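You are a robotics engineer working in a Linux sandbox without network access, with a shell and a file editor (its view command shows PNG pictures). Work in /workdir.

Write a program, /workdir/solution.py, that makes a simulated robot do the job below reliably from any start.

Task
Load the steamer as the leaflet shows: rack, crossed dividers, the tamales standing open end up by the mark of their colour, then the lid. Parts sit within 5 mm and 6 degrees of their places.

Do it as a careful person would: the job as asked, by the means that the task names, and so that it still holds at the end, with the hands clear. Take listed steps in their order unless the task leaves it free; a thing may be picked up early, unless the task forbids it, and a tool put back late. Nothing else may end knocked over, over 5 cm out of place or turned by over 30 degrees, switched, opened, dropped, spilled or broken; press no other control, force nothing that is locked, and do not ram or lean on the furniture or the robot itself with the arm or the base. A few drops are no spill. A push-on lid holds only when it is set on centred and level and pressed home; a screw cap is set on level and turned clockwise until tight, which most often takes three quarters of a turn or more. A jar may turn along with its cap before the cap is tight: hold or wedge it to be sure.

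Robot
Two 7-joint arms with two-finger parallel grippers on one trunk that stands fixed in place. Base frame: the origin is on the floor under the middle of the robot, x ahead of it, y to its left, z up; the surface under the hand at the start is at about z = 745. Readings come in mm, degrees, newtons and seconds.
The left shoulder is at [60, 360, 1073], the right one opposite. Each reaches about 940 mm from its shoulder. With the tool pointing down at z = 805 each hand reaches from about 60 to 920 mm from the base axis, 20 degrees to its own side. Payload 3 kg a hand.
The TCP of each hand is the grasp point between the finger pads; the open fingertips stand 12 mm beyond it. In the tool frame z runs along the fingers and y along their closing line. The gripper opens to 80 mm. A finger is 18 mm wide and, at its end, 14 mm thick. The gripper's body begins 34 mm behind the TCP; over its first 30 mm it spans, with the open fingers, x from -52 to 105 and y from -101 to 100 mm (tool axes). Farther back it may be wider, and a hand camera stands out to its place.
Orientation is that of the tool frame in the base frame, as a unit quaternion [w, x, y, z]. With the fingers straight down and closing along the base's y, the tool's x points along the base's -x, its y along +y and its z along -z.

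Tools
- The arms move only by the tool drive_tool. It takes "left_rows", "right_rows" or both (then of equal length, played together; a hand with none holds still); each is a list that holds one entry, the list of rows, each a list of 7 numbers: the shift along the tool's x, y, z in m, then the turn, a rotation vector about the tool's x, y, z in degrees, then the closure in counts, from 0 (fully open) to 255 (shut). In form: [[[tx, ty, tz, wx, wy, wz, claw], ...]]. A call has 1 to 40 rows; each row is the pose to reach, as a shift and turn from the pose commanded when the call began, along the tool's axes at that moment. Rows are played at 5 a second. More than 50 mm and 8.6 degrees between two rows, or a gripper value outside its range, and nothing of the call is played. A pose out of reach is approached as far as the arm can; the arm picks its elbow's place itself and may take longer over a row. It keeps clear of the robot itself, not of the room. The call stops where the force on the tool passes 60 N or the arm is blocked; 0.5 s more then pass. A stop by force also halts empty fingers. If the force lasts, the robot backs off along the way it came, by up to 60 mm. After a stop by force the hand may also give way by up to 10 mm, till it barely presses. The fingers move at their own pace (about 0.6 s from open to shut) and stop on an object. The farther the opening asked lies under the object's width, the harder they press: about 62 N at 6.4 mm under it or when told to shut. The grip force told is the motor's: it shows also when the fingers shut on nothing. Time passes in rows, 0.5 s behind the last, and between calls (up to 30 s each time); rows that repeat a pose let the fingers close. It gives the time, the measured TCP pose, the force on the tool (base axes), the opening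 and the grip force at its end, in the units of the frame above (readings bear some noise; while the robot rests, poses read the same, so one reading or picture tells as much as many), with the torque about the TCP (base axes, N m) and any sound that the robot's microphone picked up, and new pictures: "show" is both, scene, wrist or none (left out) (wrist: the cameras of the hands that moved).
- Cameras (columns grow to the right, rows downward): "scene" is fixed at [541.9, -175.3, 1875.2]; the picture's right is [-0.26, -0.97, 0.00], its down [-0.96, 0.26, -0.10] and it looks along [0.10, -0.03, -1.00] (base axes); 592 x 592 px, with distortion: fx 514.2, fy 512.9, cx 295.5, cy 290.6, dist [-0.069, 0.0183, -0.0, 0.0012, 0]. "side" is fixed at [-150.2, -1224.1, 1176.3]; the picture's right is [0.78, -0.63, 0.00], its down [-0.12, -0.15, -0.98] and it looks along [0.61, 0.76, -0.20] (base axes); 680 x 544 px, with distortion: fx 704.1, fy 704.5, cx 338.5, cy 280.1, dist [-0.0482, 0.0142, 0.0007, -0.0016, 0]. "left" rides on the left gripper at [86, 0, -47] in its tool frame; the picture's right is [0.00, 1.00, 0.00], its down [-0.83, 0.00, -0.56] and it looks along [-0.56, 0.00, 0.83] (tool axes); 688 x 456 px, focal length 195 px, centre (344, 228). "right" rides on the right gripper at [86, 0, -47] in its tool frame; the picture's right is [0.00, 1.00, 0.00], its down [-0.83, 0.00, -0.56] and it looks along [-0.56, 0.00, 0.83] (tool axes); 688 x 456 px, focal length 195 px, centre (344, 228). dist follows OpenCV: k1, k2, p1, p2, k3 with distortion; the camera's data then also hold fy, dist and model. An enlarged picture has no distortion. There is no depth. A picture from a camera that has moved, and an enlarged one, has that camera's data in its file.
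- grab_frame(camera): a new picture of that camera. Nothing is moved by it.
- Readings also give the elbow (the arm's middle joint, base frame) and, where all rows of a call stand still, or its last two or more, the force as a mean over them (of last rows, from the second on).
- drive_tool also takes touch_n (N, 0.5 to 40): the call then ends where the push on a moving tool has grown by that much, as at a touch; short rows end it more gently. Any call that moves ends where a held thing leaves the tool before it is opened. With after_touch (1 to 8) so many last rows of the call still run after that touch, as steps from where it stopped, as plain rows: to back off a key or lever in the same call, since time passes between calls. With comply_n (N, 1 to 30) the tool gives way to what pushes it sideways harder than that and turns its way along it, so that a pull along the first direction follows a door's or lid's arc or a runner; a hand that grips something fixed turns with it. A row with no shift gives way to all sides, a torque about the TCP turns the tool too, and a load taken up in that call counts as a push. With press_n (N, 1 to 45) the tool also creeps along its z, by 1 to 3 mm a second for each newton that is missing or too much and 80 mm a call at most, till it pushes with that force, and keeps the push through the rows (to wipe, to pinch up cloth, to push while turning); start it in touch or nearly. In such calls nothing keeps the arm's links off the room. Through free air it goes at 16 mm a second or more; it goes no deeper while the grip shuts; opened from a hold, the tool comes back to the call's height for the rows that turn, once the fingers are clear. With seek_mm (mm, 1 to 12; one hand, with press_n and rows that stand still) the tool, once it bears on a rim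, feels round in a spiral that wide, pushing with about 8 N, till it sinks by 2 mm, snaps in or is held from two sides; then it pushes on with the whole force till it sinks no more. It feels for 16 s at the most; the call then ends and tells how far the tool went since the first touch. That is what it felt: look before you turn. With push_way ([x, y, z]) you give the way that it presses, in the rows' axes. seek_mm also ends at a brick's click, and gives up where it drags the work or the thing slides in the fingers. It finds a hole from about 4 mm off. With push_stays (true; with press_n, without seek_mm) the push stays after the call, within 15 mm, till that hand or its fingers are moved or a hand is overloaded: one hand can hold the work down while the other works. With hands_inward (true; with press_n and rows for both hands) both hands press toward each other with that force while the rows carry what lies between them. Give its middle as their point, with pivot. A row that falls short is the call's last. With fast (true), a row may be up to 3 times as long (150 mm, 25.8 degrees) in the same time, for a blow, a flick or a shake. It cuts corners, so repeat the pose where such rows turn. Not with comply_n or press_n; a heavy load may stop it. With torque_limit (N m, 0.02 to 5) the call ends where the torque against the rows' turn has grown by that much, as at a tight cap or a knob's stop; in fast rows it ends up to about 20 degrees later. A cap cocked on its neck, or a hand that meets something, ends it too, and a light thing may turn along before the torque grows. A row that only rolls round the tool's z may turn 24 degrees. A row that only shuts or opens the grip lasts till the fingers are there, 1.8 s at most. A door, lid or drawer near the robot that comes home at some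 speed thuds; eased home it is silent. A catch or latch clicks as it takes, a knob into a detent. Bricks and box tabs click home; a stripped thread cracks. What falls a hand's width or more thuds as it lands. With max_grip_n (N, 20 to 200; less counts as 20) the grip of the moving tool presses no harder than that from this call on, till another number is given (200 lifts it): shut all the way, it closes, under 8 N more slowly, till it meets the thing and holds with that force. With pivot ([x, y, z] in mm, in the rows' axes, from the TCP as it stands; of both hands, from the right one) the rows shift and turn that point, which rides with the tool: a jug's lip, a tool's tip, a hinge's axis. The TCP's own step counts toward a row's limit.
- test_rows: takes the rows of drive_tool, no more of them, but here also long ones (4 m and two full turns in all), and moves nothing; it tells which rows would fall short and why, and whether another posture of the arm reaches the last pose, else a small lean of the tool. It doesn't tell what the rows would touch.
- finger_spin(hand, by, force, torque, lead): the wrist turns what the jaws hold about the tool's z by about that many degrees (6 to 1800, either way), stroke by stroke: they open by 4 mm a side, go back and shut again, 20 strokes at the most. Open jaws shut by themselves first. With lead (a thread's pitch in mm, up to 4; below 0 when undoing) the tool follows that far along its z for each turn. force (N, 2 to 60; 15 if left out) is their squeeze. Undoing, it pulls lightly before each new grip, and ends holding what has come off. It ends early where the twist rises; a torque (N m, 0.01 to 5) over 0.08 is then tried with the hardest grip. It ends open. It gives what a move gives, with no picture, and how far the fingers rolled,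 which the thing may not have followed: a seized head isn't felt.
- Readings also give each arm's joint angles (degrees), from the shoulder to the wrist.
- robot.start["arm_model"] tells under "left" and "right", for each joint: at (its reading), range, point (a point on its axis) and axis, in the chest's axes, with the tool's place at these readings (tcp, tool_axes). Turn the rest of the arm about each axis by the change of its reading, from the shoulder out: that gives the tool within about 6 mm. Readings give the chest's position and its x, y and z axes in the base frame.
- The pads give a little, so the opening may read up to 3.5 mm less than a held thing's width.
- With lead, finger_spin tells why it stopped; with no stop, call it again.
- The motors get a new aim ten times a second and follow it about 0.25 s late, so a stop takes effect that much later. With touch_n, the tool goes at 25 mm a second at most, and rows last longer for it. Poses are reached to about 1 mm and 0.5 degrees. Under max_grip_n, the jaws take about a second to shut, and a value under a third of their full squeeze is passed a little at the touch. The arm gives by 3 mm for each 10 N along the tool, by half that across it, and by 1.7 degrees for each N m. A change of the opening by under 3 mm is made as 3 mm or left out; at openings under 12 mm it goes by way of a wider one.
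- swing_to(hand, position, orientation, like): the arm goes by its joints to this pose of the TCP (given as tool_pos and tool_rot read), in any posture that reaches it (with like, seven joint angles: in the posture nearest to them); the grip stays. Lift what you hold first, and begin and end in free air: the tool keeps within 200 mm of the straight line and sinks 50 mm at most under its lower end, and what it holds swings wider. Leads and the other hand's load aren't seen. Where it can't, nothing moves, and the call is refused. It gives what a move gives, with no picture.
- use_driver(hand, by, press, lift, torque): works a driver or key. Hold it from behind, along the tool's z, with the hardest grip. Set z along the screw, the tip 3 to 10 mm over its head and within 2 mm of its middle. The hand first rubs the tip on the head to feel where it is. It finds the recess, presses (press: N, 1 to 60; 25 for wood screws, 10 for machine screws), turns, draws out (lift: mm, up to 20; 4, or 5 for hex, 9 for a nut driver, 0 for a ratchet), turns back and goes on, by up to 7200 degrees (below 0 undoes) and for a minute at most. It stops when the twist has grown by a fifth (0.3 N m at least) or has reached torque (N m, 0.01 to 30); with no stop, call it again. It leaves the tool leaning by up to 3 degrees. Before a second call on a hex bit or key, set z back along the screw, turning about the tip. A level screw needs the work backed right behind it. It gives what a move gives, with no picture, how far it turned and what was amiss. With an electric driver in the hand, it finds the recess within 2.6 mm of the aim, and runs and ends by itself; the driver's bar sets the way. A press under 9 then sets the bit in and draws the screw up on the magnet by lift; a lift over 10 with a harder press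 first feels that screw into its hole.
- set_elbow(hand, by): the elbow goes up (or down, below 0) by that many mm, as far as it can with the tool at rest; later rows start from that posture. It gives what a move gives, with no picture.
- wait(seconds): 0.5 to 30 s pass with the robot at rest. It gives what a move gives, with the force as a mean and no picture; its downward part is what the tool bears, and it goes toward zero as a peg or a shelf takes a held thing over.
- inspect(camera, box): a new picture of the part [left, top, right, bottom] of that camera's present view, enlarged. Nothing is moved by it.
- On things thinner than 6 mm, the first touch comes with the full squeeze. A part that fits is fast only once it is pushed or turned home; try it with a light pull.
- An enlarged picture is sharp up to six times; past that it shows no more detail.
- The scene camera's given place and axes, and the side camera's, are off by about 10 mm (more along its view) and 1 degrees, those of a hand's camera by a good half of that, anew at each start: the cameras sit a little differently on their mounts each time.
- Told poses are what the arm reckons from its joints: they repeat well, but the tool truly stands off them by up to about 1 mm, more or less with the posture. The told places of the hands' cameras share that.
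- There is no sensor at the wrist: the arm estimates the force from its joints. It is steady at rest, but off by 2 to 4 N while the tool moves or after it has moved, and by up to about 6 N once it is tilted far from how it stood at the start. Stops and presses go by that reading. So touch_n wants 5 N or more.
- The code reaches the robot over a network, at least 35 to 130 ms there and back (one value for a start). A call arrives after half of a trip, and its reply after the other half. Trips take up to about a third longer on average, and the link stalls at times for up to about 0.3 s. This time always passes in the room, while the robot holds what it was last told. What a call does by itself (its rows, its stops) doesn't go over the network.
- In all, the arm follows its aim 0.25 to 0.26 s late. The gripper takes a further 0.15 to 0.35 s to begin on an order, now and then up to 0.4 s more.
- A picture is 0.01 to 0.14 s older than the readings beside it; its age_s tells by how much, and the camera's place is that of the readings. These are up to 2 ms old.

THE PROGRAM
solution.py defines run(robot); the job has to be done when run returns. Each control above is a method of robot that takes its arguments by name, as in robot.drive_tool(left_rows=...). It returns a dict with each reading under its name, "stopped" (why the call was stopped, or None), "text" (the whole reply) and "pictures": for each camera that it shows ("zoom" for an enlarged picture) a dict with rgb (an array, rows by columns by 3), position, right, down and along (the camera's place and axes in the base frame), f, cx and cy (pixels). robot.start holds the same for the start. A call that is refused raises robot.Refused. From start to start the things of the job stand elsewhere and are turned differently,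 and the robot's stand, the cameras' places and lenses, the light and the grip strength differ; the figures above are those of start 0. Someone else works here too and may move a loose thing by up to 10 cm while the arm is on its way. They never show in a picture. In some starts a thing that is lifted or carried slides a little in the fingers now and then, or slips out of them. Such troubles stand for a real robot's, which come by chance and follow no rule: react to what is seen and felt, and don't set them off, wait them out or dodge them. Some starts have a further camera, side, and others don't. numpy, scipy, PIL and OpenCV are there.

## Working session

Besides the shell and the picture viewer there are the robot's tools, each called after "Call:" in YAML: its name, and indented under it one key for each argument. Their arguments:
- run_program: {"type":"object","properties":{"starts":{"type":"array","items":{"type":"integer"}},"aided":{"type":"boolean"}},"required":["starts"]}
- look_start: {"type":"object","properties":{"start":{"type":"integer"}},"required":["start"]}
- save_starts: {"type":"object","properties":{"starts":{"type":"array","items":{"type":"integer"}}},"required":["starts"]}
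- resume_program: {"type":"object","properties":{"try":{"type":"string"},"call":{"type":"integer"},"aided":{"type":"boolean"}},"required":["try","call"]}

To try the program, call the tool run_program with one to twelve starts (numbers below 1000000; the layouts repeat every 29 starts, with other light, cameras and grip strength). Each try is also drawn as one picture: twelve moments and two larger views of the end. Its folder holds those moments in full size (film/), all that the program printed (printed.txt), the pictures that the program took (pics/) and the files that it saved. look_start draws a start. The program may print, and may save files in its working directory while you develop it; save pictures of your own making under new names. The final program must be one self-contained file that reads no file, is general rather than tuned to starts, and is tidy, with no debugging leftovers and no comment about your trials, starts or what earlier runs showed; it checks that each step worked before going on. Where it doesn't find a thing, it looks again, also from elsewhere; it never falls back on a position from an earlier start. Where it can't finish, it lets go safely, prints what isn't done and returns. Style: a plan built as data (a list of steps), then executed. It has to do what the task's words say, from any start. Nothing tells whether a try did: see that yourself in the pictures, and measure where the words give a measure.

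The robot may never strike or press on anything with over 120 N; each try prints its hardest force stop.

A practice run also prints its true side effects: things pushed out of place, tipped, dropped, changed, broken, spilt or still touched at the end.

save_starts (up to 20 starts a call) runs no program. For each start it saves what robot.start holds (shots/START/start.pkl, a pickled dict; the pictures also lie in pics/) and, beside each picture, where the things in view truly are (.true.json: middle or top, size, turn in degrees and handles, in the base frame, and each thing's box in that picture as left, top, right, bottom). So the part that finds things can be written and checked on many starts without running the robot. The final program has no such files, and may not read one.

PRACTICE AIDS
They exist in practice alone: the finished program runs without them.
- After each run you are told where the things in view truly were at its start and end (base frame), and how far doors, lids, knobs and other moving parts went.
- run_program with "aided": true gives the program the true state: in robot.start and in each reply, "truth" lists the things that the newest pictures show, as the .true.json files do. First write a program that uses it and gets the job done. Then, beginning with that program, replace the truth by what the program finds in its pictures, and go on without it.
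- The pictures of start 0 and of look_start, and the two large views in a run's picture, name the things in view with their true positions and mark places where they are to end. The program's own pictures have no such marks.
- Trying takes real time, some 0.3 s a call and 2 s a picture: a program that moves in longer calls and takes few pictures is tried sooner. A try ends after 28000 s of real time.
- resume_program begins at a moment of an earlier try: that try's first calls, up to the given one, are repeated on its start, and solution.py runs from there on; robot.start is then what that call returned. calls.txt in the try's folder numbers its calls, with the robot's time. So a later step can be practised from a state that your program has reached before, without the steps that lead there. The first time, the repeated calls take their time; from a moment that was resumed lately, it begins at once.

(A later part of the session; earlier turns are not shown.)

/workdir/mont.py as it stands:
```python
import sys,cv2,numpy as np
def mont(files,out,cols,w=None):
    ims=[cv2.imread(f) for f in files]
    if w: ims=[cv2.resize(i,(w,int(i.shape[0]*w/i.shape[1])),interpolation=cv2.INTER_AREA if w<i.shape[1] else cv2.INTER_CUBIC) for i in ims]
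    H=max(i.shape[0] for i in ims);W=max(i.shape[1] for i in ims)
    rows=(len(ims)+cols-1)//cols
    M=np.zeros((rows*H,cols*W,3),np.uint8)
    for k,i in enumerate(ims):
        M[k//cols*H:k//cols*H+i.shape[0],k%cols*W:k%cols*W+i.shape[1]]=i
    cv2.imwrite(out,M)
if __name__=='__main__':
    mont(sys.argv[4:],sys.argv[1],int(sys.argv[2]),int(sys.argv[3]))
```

View /workdir/v/a.png

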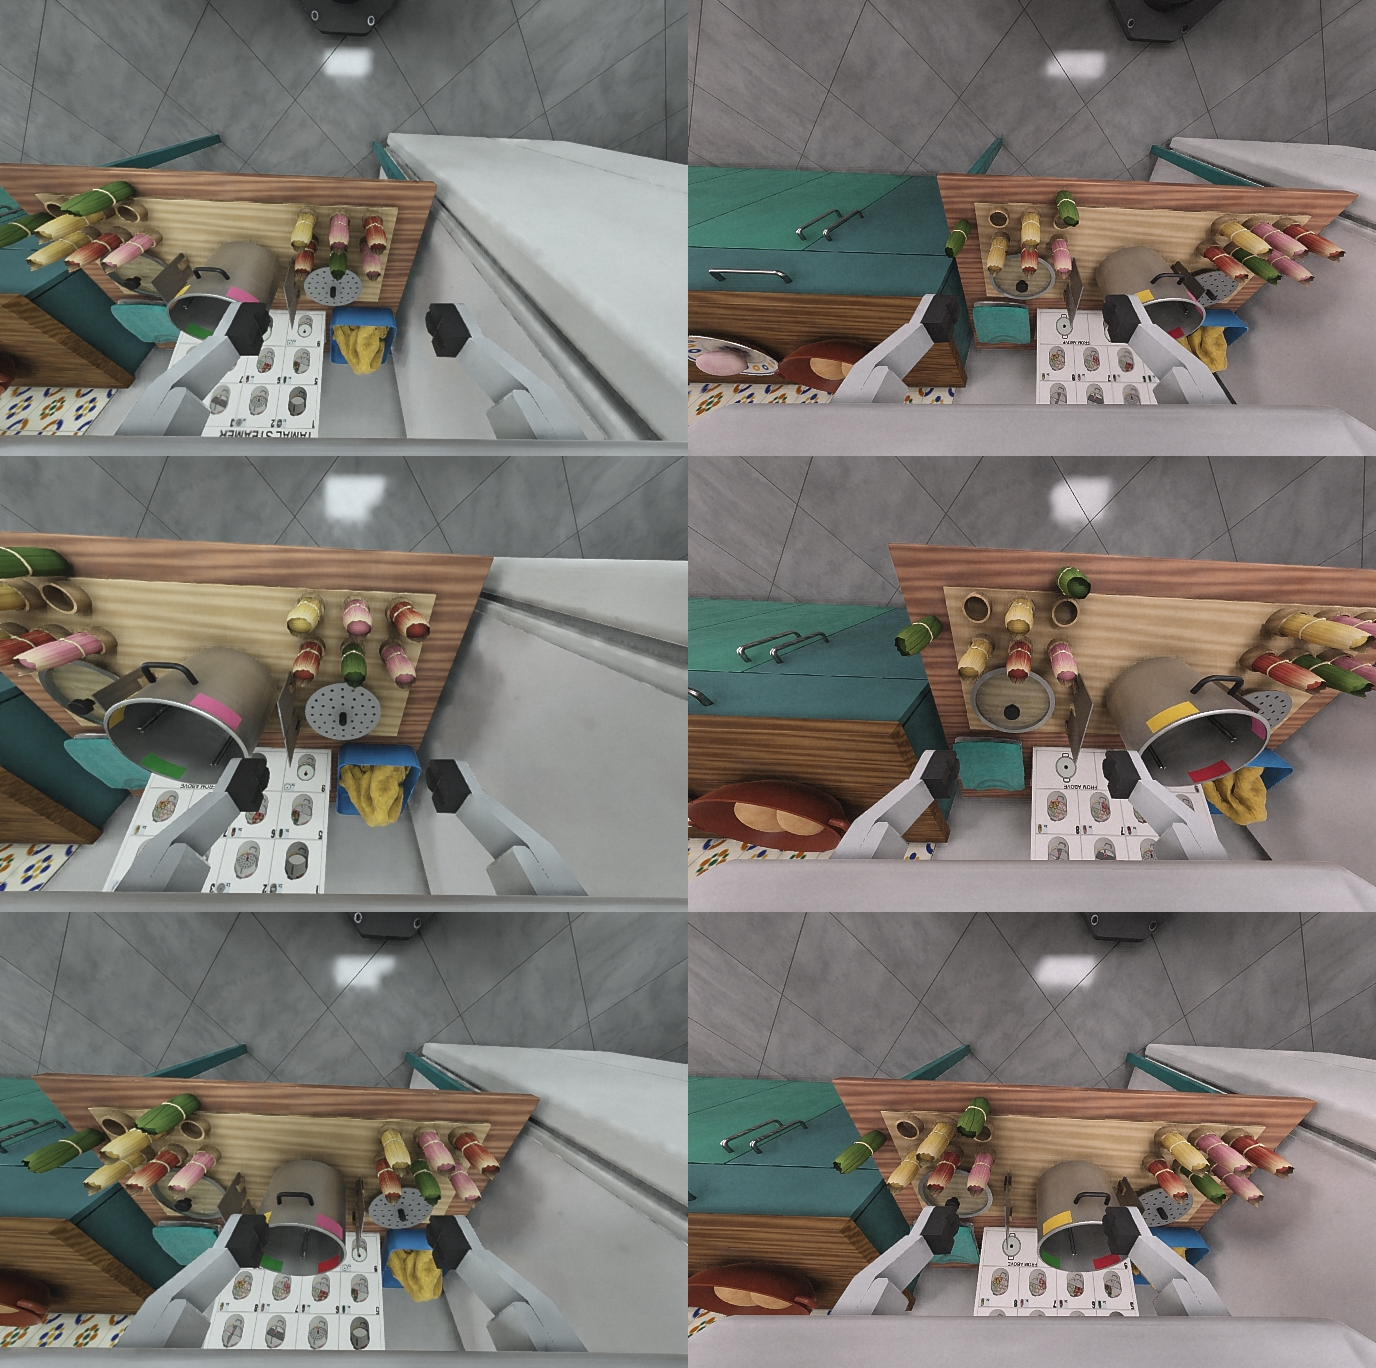

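View /workdir/v/b.png

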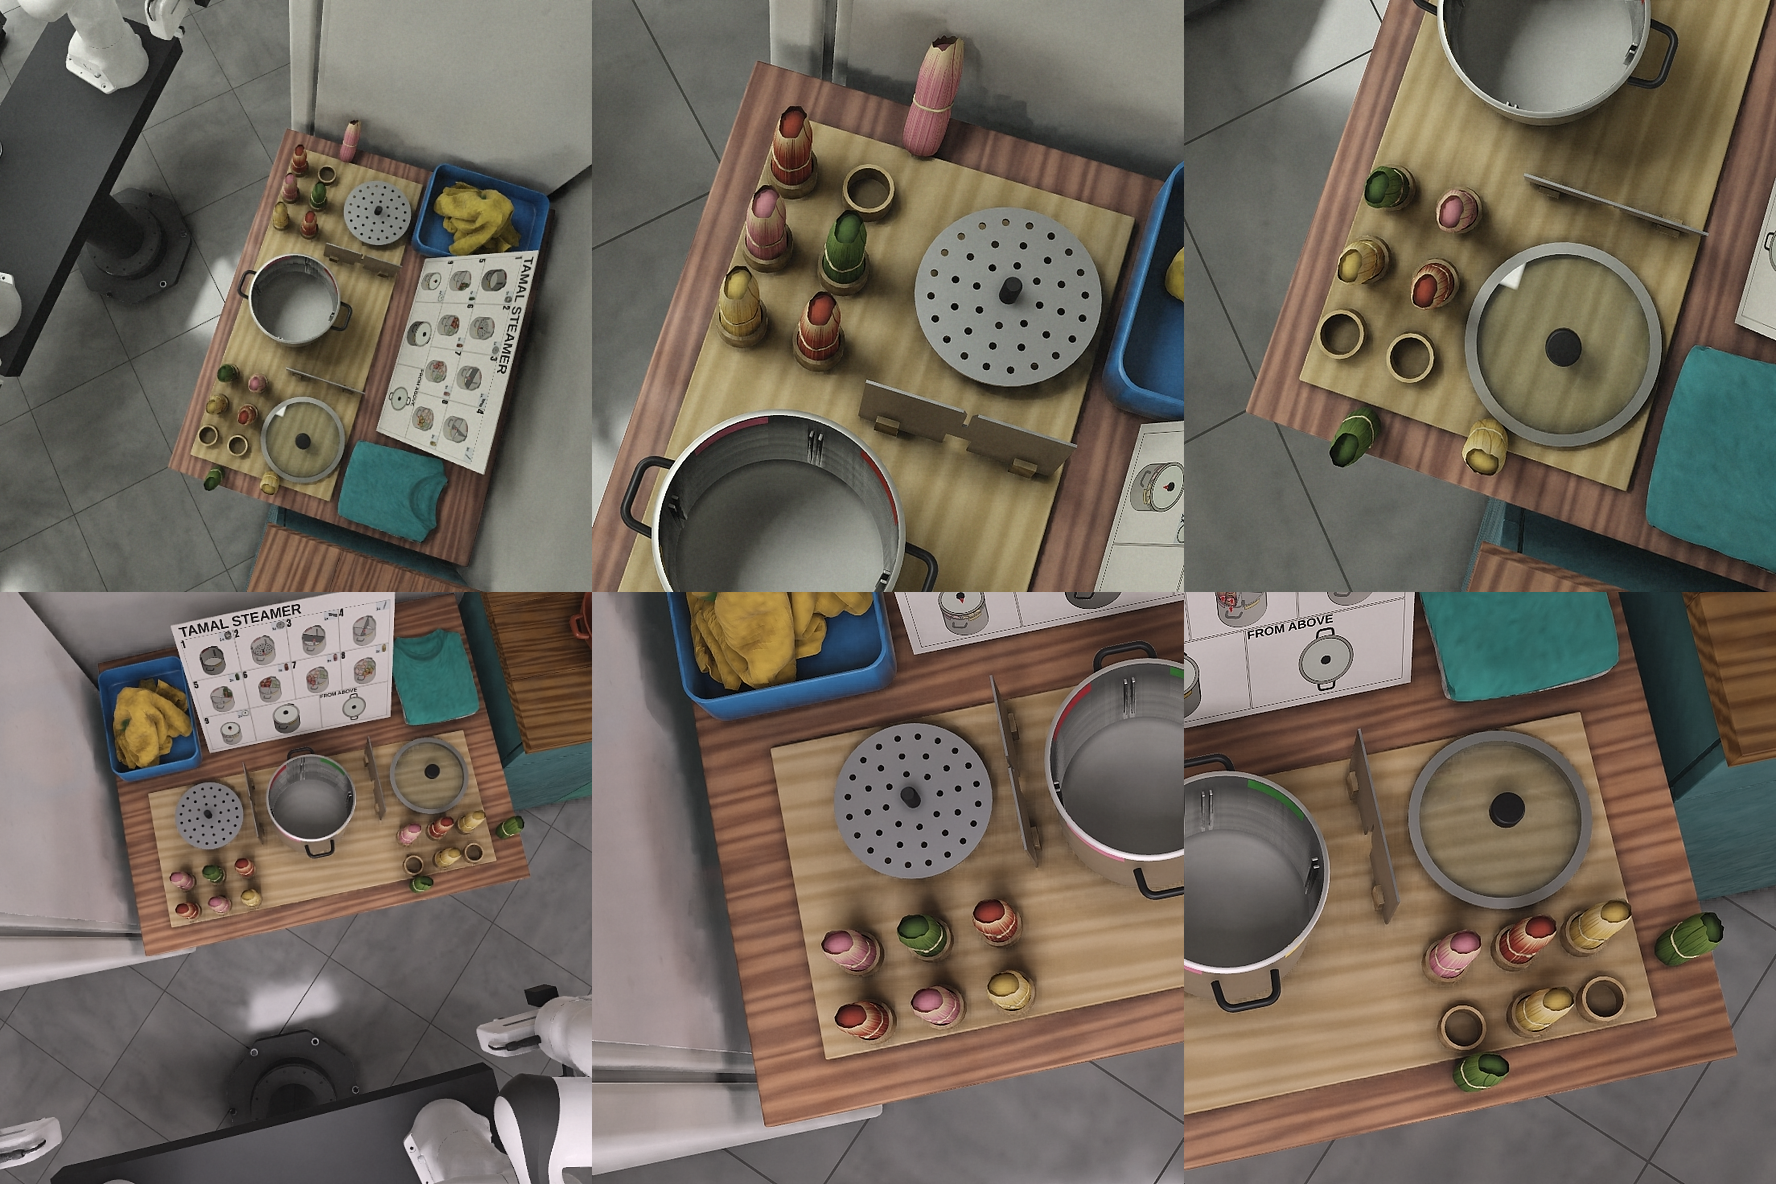

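```bash
cd /workdir; cat > dev/layouts.py <<'E'
import json,glob,numpy as np,pickle
def load(s):
    seen={}
    for f in sorted(glob.glob(f'shots/{s}/pics/*.true.json')):
        d=json.load(open(f)); d=d if isinstance(d,list) else d.get('things',d.get('truth'))
        for t in d: seen[(t['name'],tuple(t.get('centre',t.get('middle',[0]))))]=t
    return list(seen.values())
def frame(T):
    D=sorted([t for t in T if 'divider' in t['name']],key=lambda t:t['name'])
    lo,up=[np.array(t['centre']) for t in D]
    O=(lo+up)/2;O[2]=D[0]['foot_top_z'][0];v=(lo-up);k=np.linalg.norm(v)/265.4;v/=np.linalg.norm(v);u=np.cross(v,[0,0,1]);return O,np.stack([u,v,[0,0,1]],1),k
if __name__=='__main__':
  for s in range(29):
    T=load(s)
    try:O,B,k=frame(T)
    except Exception as e: print(s,'?',len(T));continue
    out=[]
    for t in T:
        p=(np.array(t['centre'])-O)@B/k
        if 'tamal' in t['name']:
            if min(np.hypot(p[0]-x,abs(p[1])-y) for x in(-130,-197) for y in (177,244,311))>12: out.append(f"{t['name'][0]}({p[0]:.0f},{p[1]:.0f},t{t['tilt']})")
        elif 'divider' not in t['name']: out.append(f"{t['name'][8:]}({p[0]:.0f},{p[1]:.0f})")
    print(s,O.round(),round(np.degrees(np.arctan2(B[1,0],B[0,0]))),round(k,3),len(T),*out)
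E
python3 dev/layouts.py; ls runs/010_start0/*.png runs/008_start0/*.png runs/007_start0/*.png | xargs -n1 basename | tr '\n' ' '
```

```text
0 [ 832. -266.  755.] -3 1.0 16 pot(-38,16) rack(2,232) g(-158,-396,t0) g(-239,-181,t0)
1 [ 860. -200.  756.] -5 1.006 16 pot(-117,-13) rack(5,256) g(-166,-339,t0) p(-131,409,t53) y(-110,-395,t0)
2 [ 828. -101.  755.] 1 1.033 16 pot(-58,-4) rack(5,256) g(-155,-361,t0) p(-144,346,t0)
3 [817. -88. 763.] -1 1.029 16 pot(-94,6) rack(5,255) p(-96,386,t0) y(-103,-344,t0)
4 [ 838. -128.  763.] -6 0.997 16 pot(-89,-23) rack(5,254) g(-165,-397,t0) p(-110,391,t0) y(-70,-398,t0)
5 [ 866. -184.  762.] -6 1.011 16 pot(-70,-2) rack(4,255) g(-191,-359,t0) p(-77,391,t0)
6 [831. -81. 757.] -3 1.057 16 pot(-132,10) rack(4,255) p(-51,357,t0)
7 [848. -39. 748.] 0 1.078 16 pot(-70,0) rack(5,254) g(-166,-335,t0) p(-128,347,t0) y(-79,-358,t0)
8 [ 834. -106.  762.] 3 1.045 16 pot(-70,-2) rack(5,255) p(-131,355,t0) y(-157,-337,t0)
9 [ 806. -270.  754.] -5 1.044 16 pot(-25,-9) rack(4,255) g(-169,-343,t0) p(-55,351,t0)
10 [838. -81. 762.] -3 1.056 16 pot(-70,-1) rack(5,255) g(-169,-356,t0) p(-89,396,t35) y(-96,-386,t0)
11 [ 812. -138.  760.] -3 1.026 16 pot(-71,-1) rack(-4,262) g(-151,-358,t0) p(-143,348,t0) y(-28,-385,t0)
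12 [834.  16. 762.] 4 1.031 16 pot(-71,-1) rack(5,255) g(-195,-387,t0) p(-151,380,t0)
13 [ 848. -200.  750.] -1 0.995 16 pot(-70,-1) rack(5,255) g(-184,-363,t0) p(-108,391,t0)
14 [ 864. -204.  764.] -4 1.05 16 pot(-53,10) rack(4,256) g(-168,-389,t0)
15 [ 868. -180.  763.] -3 1.038 16 pot(-70,-2) rack(4,256) g(-166,-342,t0) p(-128,383,t0)
16 [ 846. -172.  755.] -1 1.025 16 pot(-68,13) rack(4,256) g(-196,-398,t0) p(-56,403,t48) y(-135,-359,t0)
17 [ 826. -172.  751.] -1 1.059 16 pot(-70,-1) rack(5,256) p(-38,345,t0) y(-131,-353,t0)
18 [854. -65. 764.] 5 1.066 16 pot(-105,-2) rack(4,256) g(-151,-386,t0) p(-100,394,t31) y(-42,-358,t0)
19 [818.  -9. 761.] 6 1.008 16 pot(-70,-2) rack(4,255) g(-238,-184,t0) p(-113,351,t0) y(-128,-364,t0)
20 [817. -83. 750.] 5 0.991 16 pot(-70,-2) rack(4,255) p(-116,393,t0)
21 [ 822. -180.  754.] -1 0.991 16 pot(-70,-2) rack(5,255) r(-238,306,t0)
22 [ 820. -281.  758.] -3 1.012 16 pot(-70,-1) rack(5,256) g(-179,-400,t0) g(-238,-192,t0) p(-126,356,t0) y(-123,-359,t0)
23 [ 811. -161.  751.] -4 1.035 16 pot(0,13) rack(5,255) g(-187,-362,t0) p(-82,381,t0)
24 [ 835. -108.  761.] 1 0.999 16 pot(-70,-1) rack(5,256) g(-115,-399,t0) p(-59,409,t66)
25 [ 832. -108.  753.] -4 1.046 16 pot(-70,-1) rack(5,256) g(-171,-350,t0) y(-61,-383,t0)
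26 [836. -30. 747.] 3 0.992 16 pot(-71,-2) rack(5,257) y(-136,-390,t0)
27 [ 856. -194.  746.] -5 1.07 16 pot(-70,-2) rack(4,255) g(-186,-354,t0) p(-85,354,t0)
28 [ 804. -144.  746.] -7 1.005 16 pot(-69,-2) rack(5,255) g(-165,-393,t0) p(-58,407,t61) y(-87,-402,t0)
film.png g13.png g25.png legs.png legs2.png pot.png r0.png r1.png r2.png r3.png film.png lower0.png lower1.png lower2.png lower2z.png lower3.png pot.png t0a.png t0b.png t1a.png t1b.png t2a.png t2b.png upper0.png upper1.png upper2.png upper2z.png upper3.png film.png lower0.png lower1.png lower2.png lower2z.png lower3.png pot.png upper0.png upper1.png upper2.png upper2z.png upper3.png 
```

```bash
cd /workdir; python3 mont.py v/a.png 3 560 runs/010_start0/{lower0,lower1,lower2,lower3,pot}.png runs/008_start0/{t0a,t0b,t1b}.png runs/007_start0/{r0,r1,r2}.png runs/011_start0/rightf.png; cat dev/e3.py | head -70
```

```text
def run(robot):
    R=Arm(robot,'right');t0=time.time()
    P=np.array([795,-249,0.])
    def slide(P,d):
        R.move(P+[-84,0,1000],att(90),width=25)
        R.move(P+[-84,0,940]);R.move(P+[-84,0,898],step=20,touch_n=8);R.move(width=0,max_grip_n=200,tag='rim')
        R.move(R.p+[*d,0],step=6,touch_n=20,tag='slide')
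        R.move(width=25);R.up(80)
        t=T(robot,'pot','right')[0];return np.array([*t['centre'][:2],0]),t['yaw']
    for nm,c,yaw,d in (('lower',[838,-141,0.],180,(-95,-35)),('upper',[826,-399,0.],270,(0,40))):
        P0=P;P,py=slide(P,d);yaw+=py
        if np.linalg.norm(P-P0)<20: break
        G=att(177,18);off=np.array([-10.,0,0]);tip=Rz(-3)@off+[0,0,848-13]-G[:,2]*12
        R.move(c+tip+[0,0,130],G,width=25)
        R.move(c+tip+[0,0,40],touch_n=8);snap(robot,'right',nm+'0',arm=R)
        R.move(c+tip,step=15,touch_n=8);R.move(width=0,tag='grip')
        R.up(175,step=25,tag='up');T(robot,nm,'right')
        D=Rz(yaw-177)
        R.move(P+D@tip+[0,0,165],D@G)
        R.move(P+D@tip+[0,0,155],D@G,tag='over')
        snap(robot,'right',nm+'1',arm=R);T(robot,nm,'right')
        R.move(P+D@tip+[0,0,130],step=6,touch_n=6,tag='in')
        snap(robot,'right',nm+'2',arm=R);snap(robot,'right',nm+'2z',[200,80,488,280],arm=R)
        R.move(P+D@tip+[0,0,34],step=6,touch_n=6,tag='insert')
        snap(robot,'right',nm+'3',arm=R);T(robot,nm,'right')
        R.move(width=14);R.up(100);T(robot,'er ','right')
    R.move([560,-480,1050],att(100))
    zoom_at(robot,'scene',P+[0,0,850],60,'pot');print(time.time()-t0)
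```

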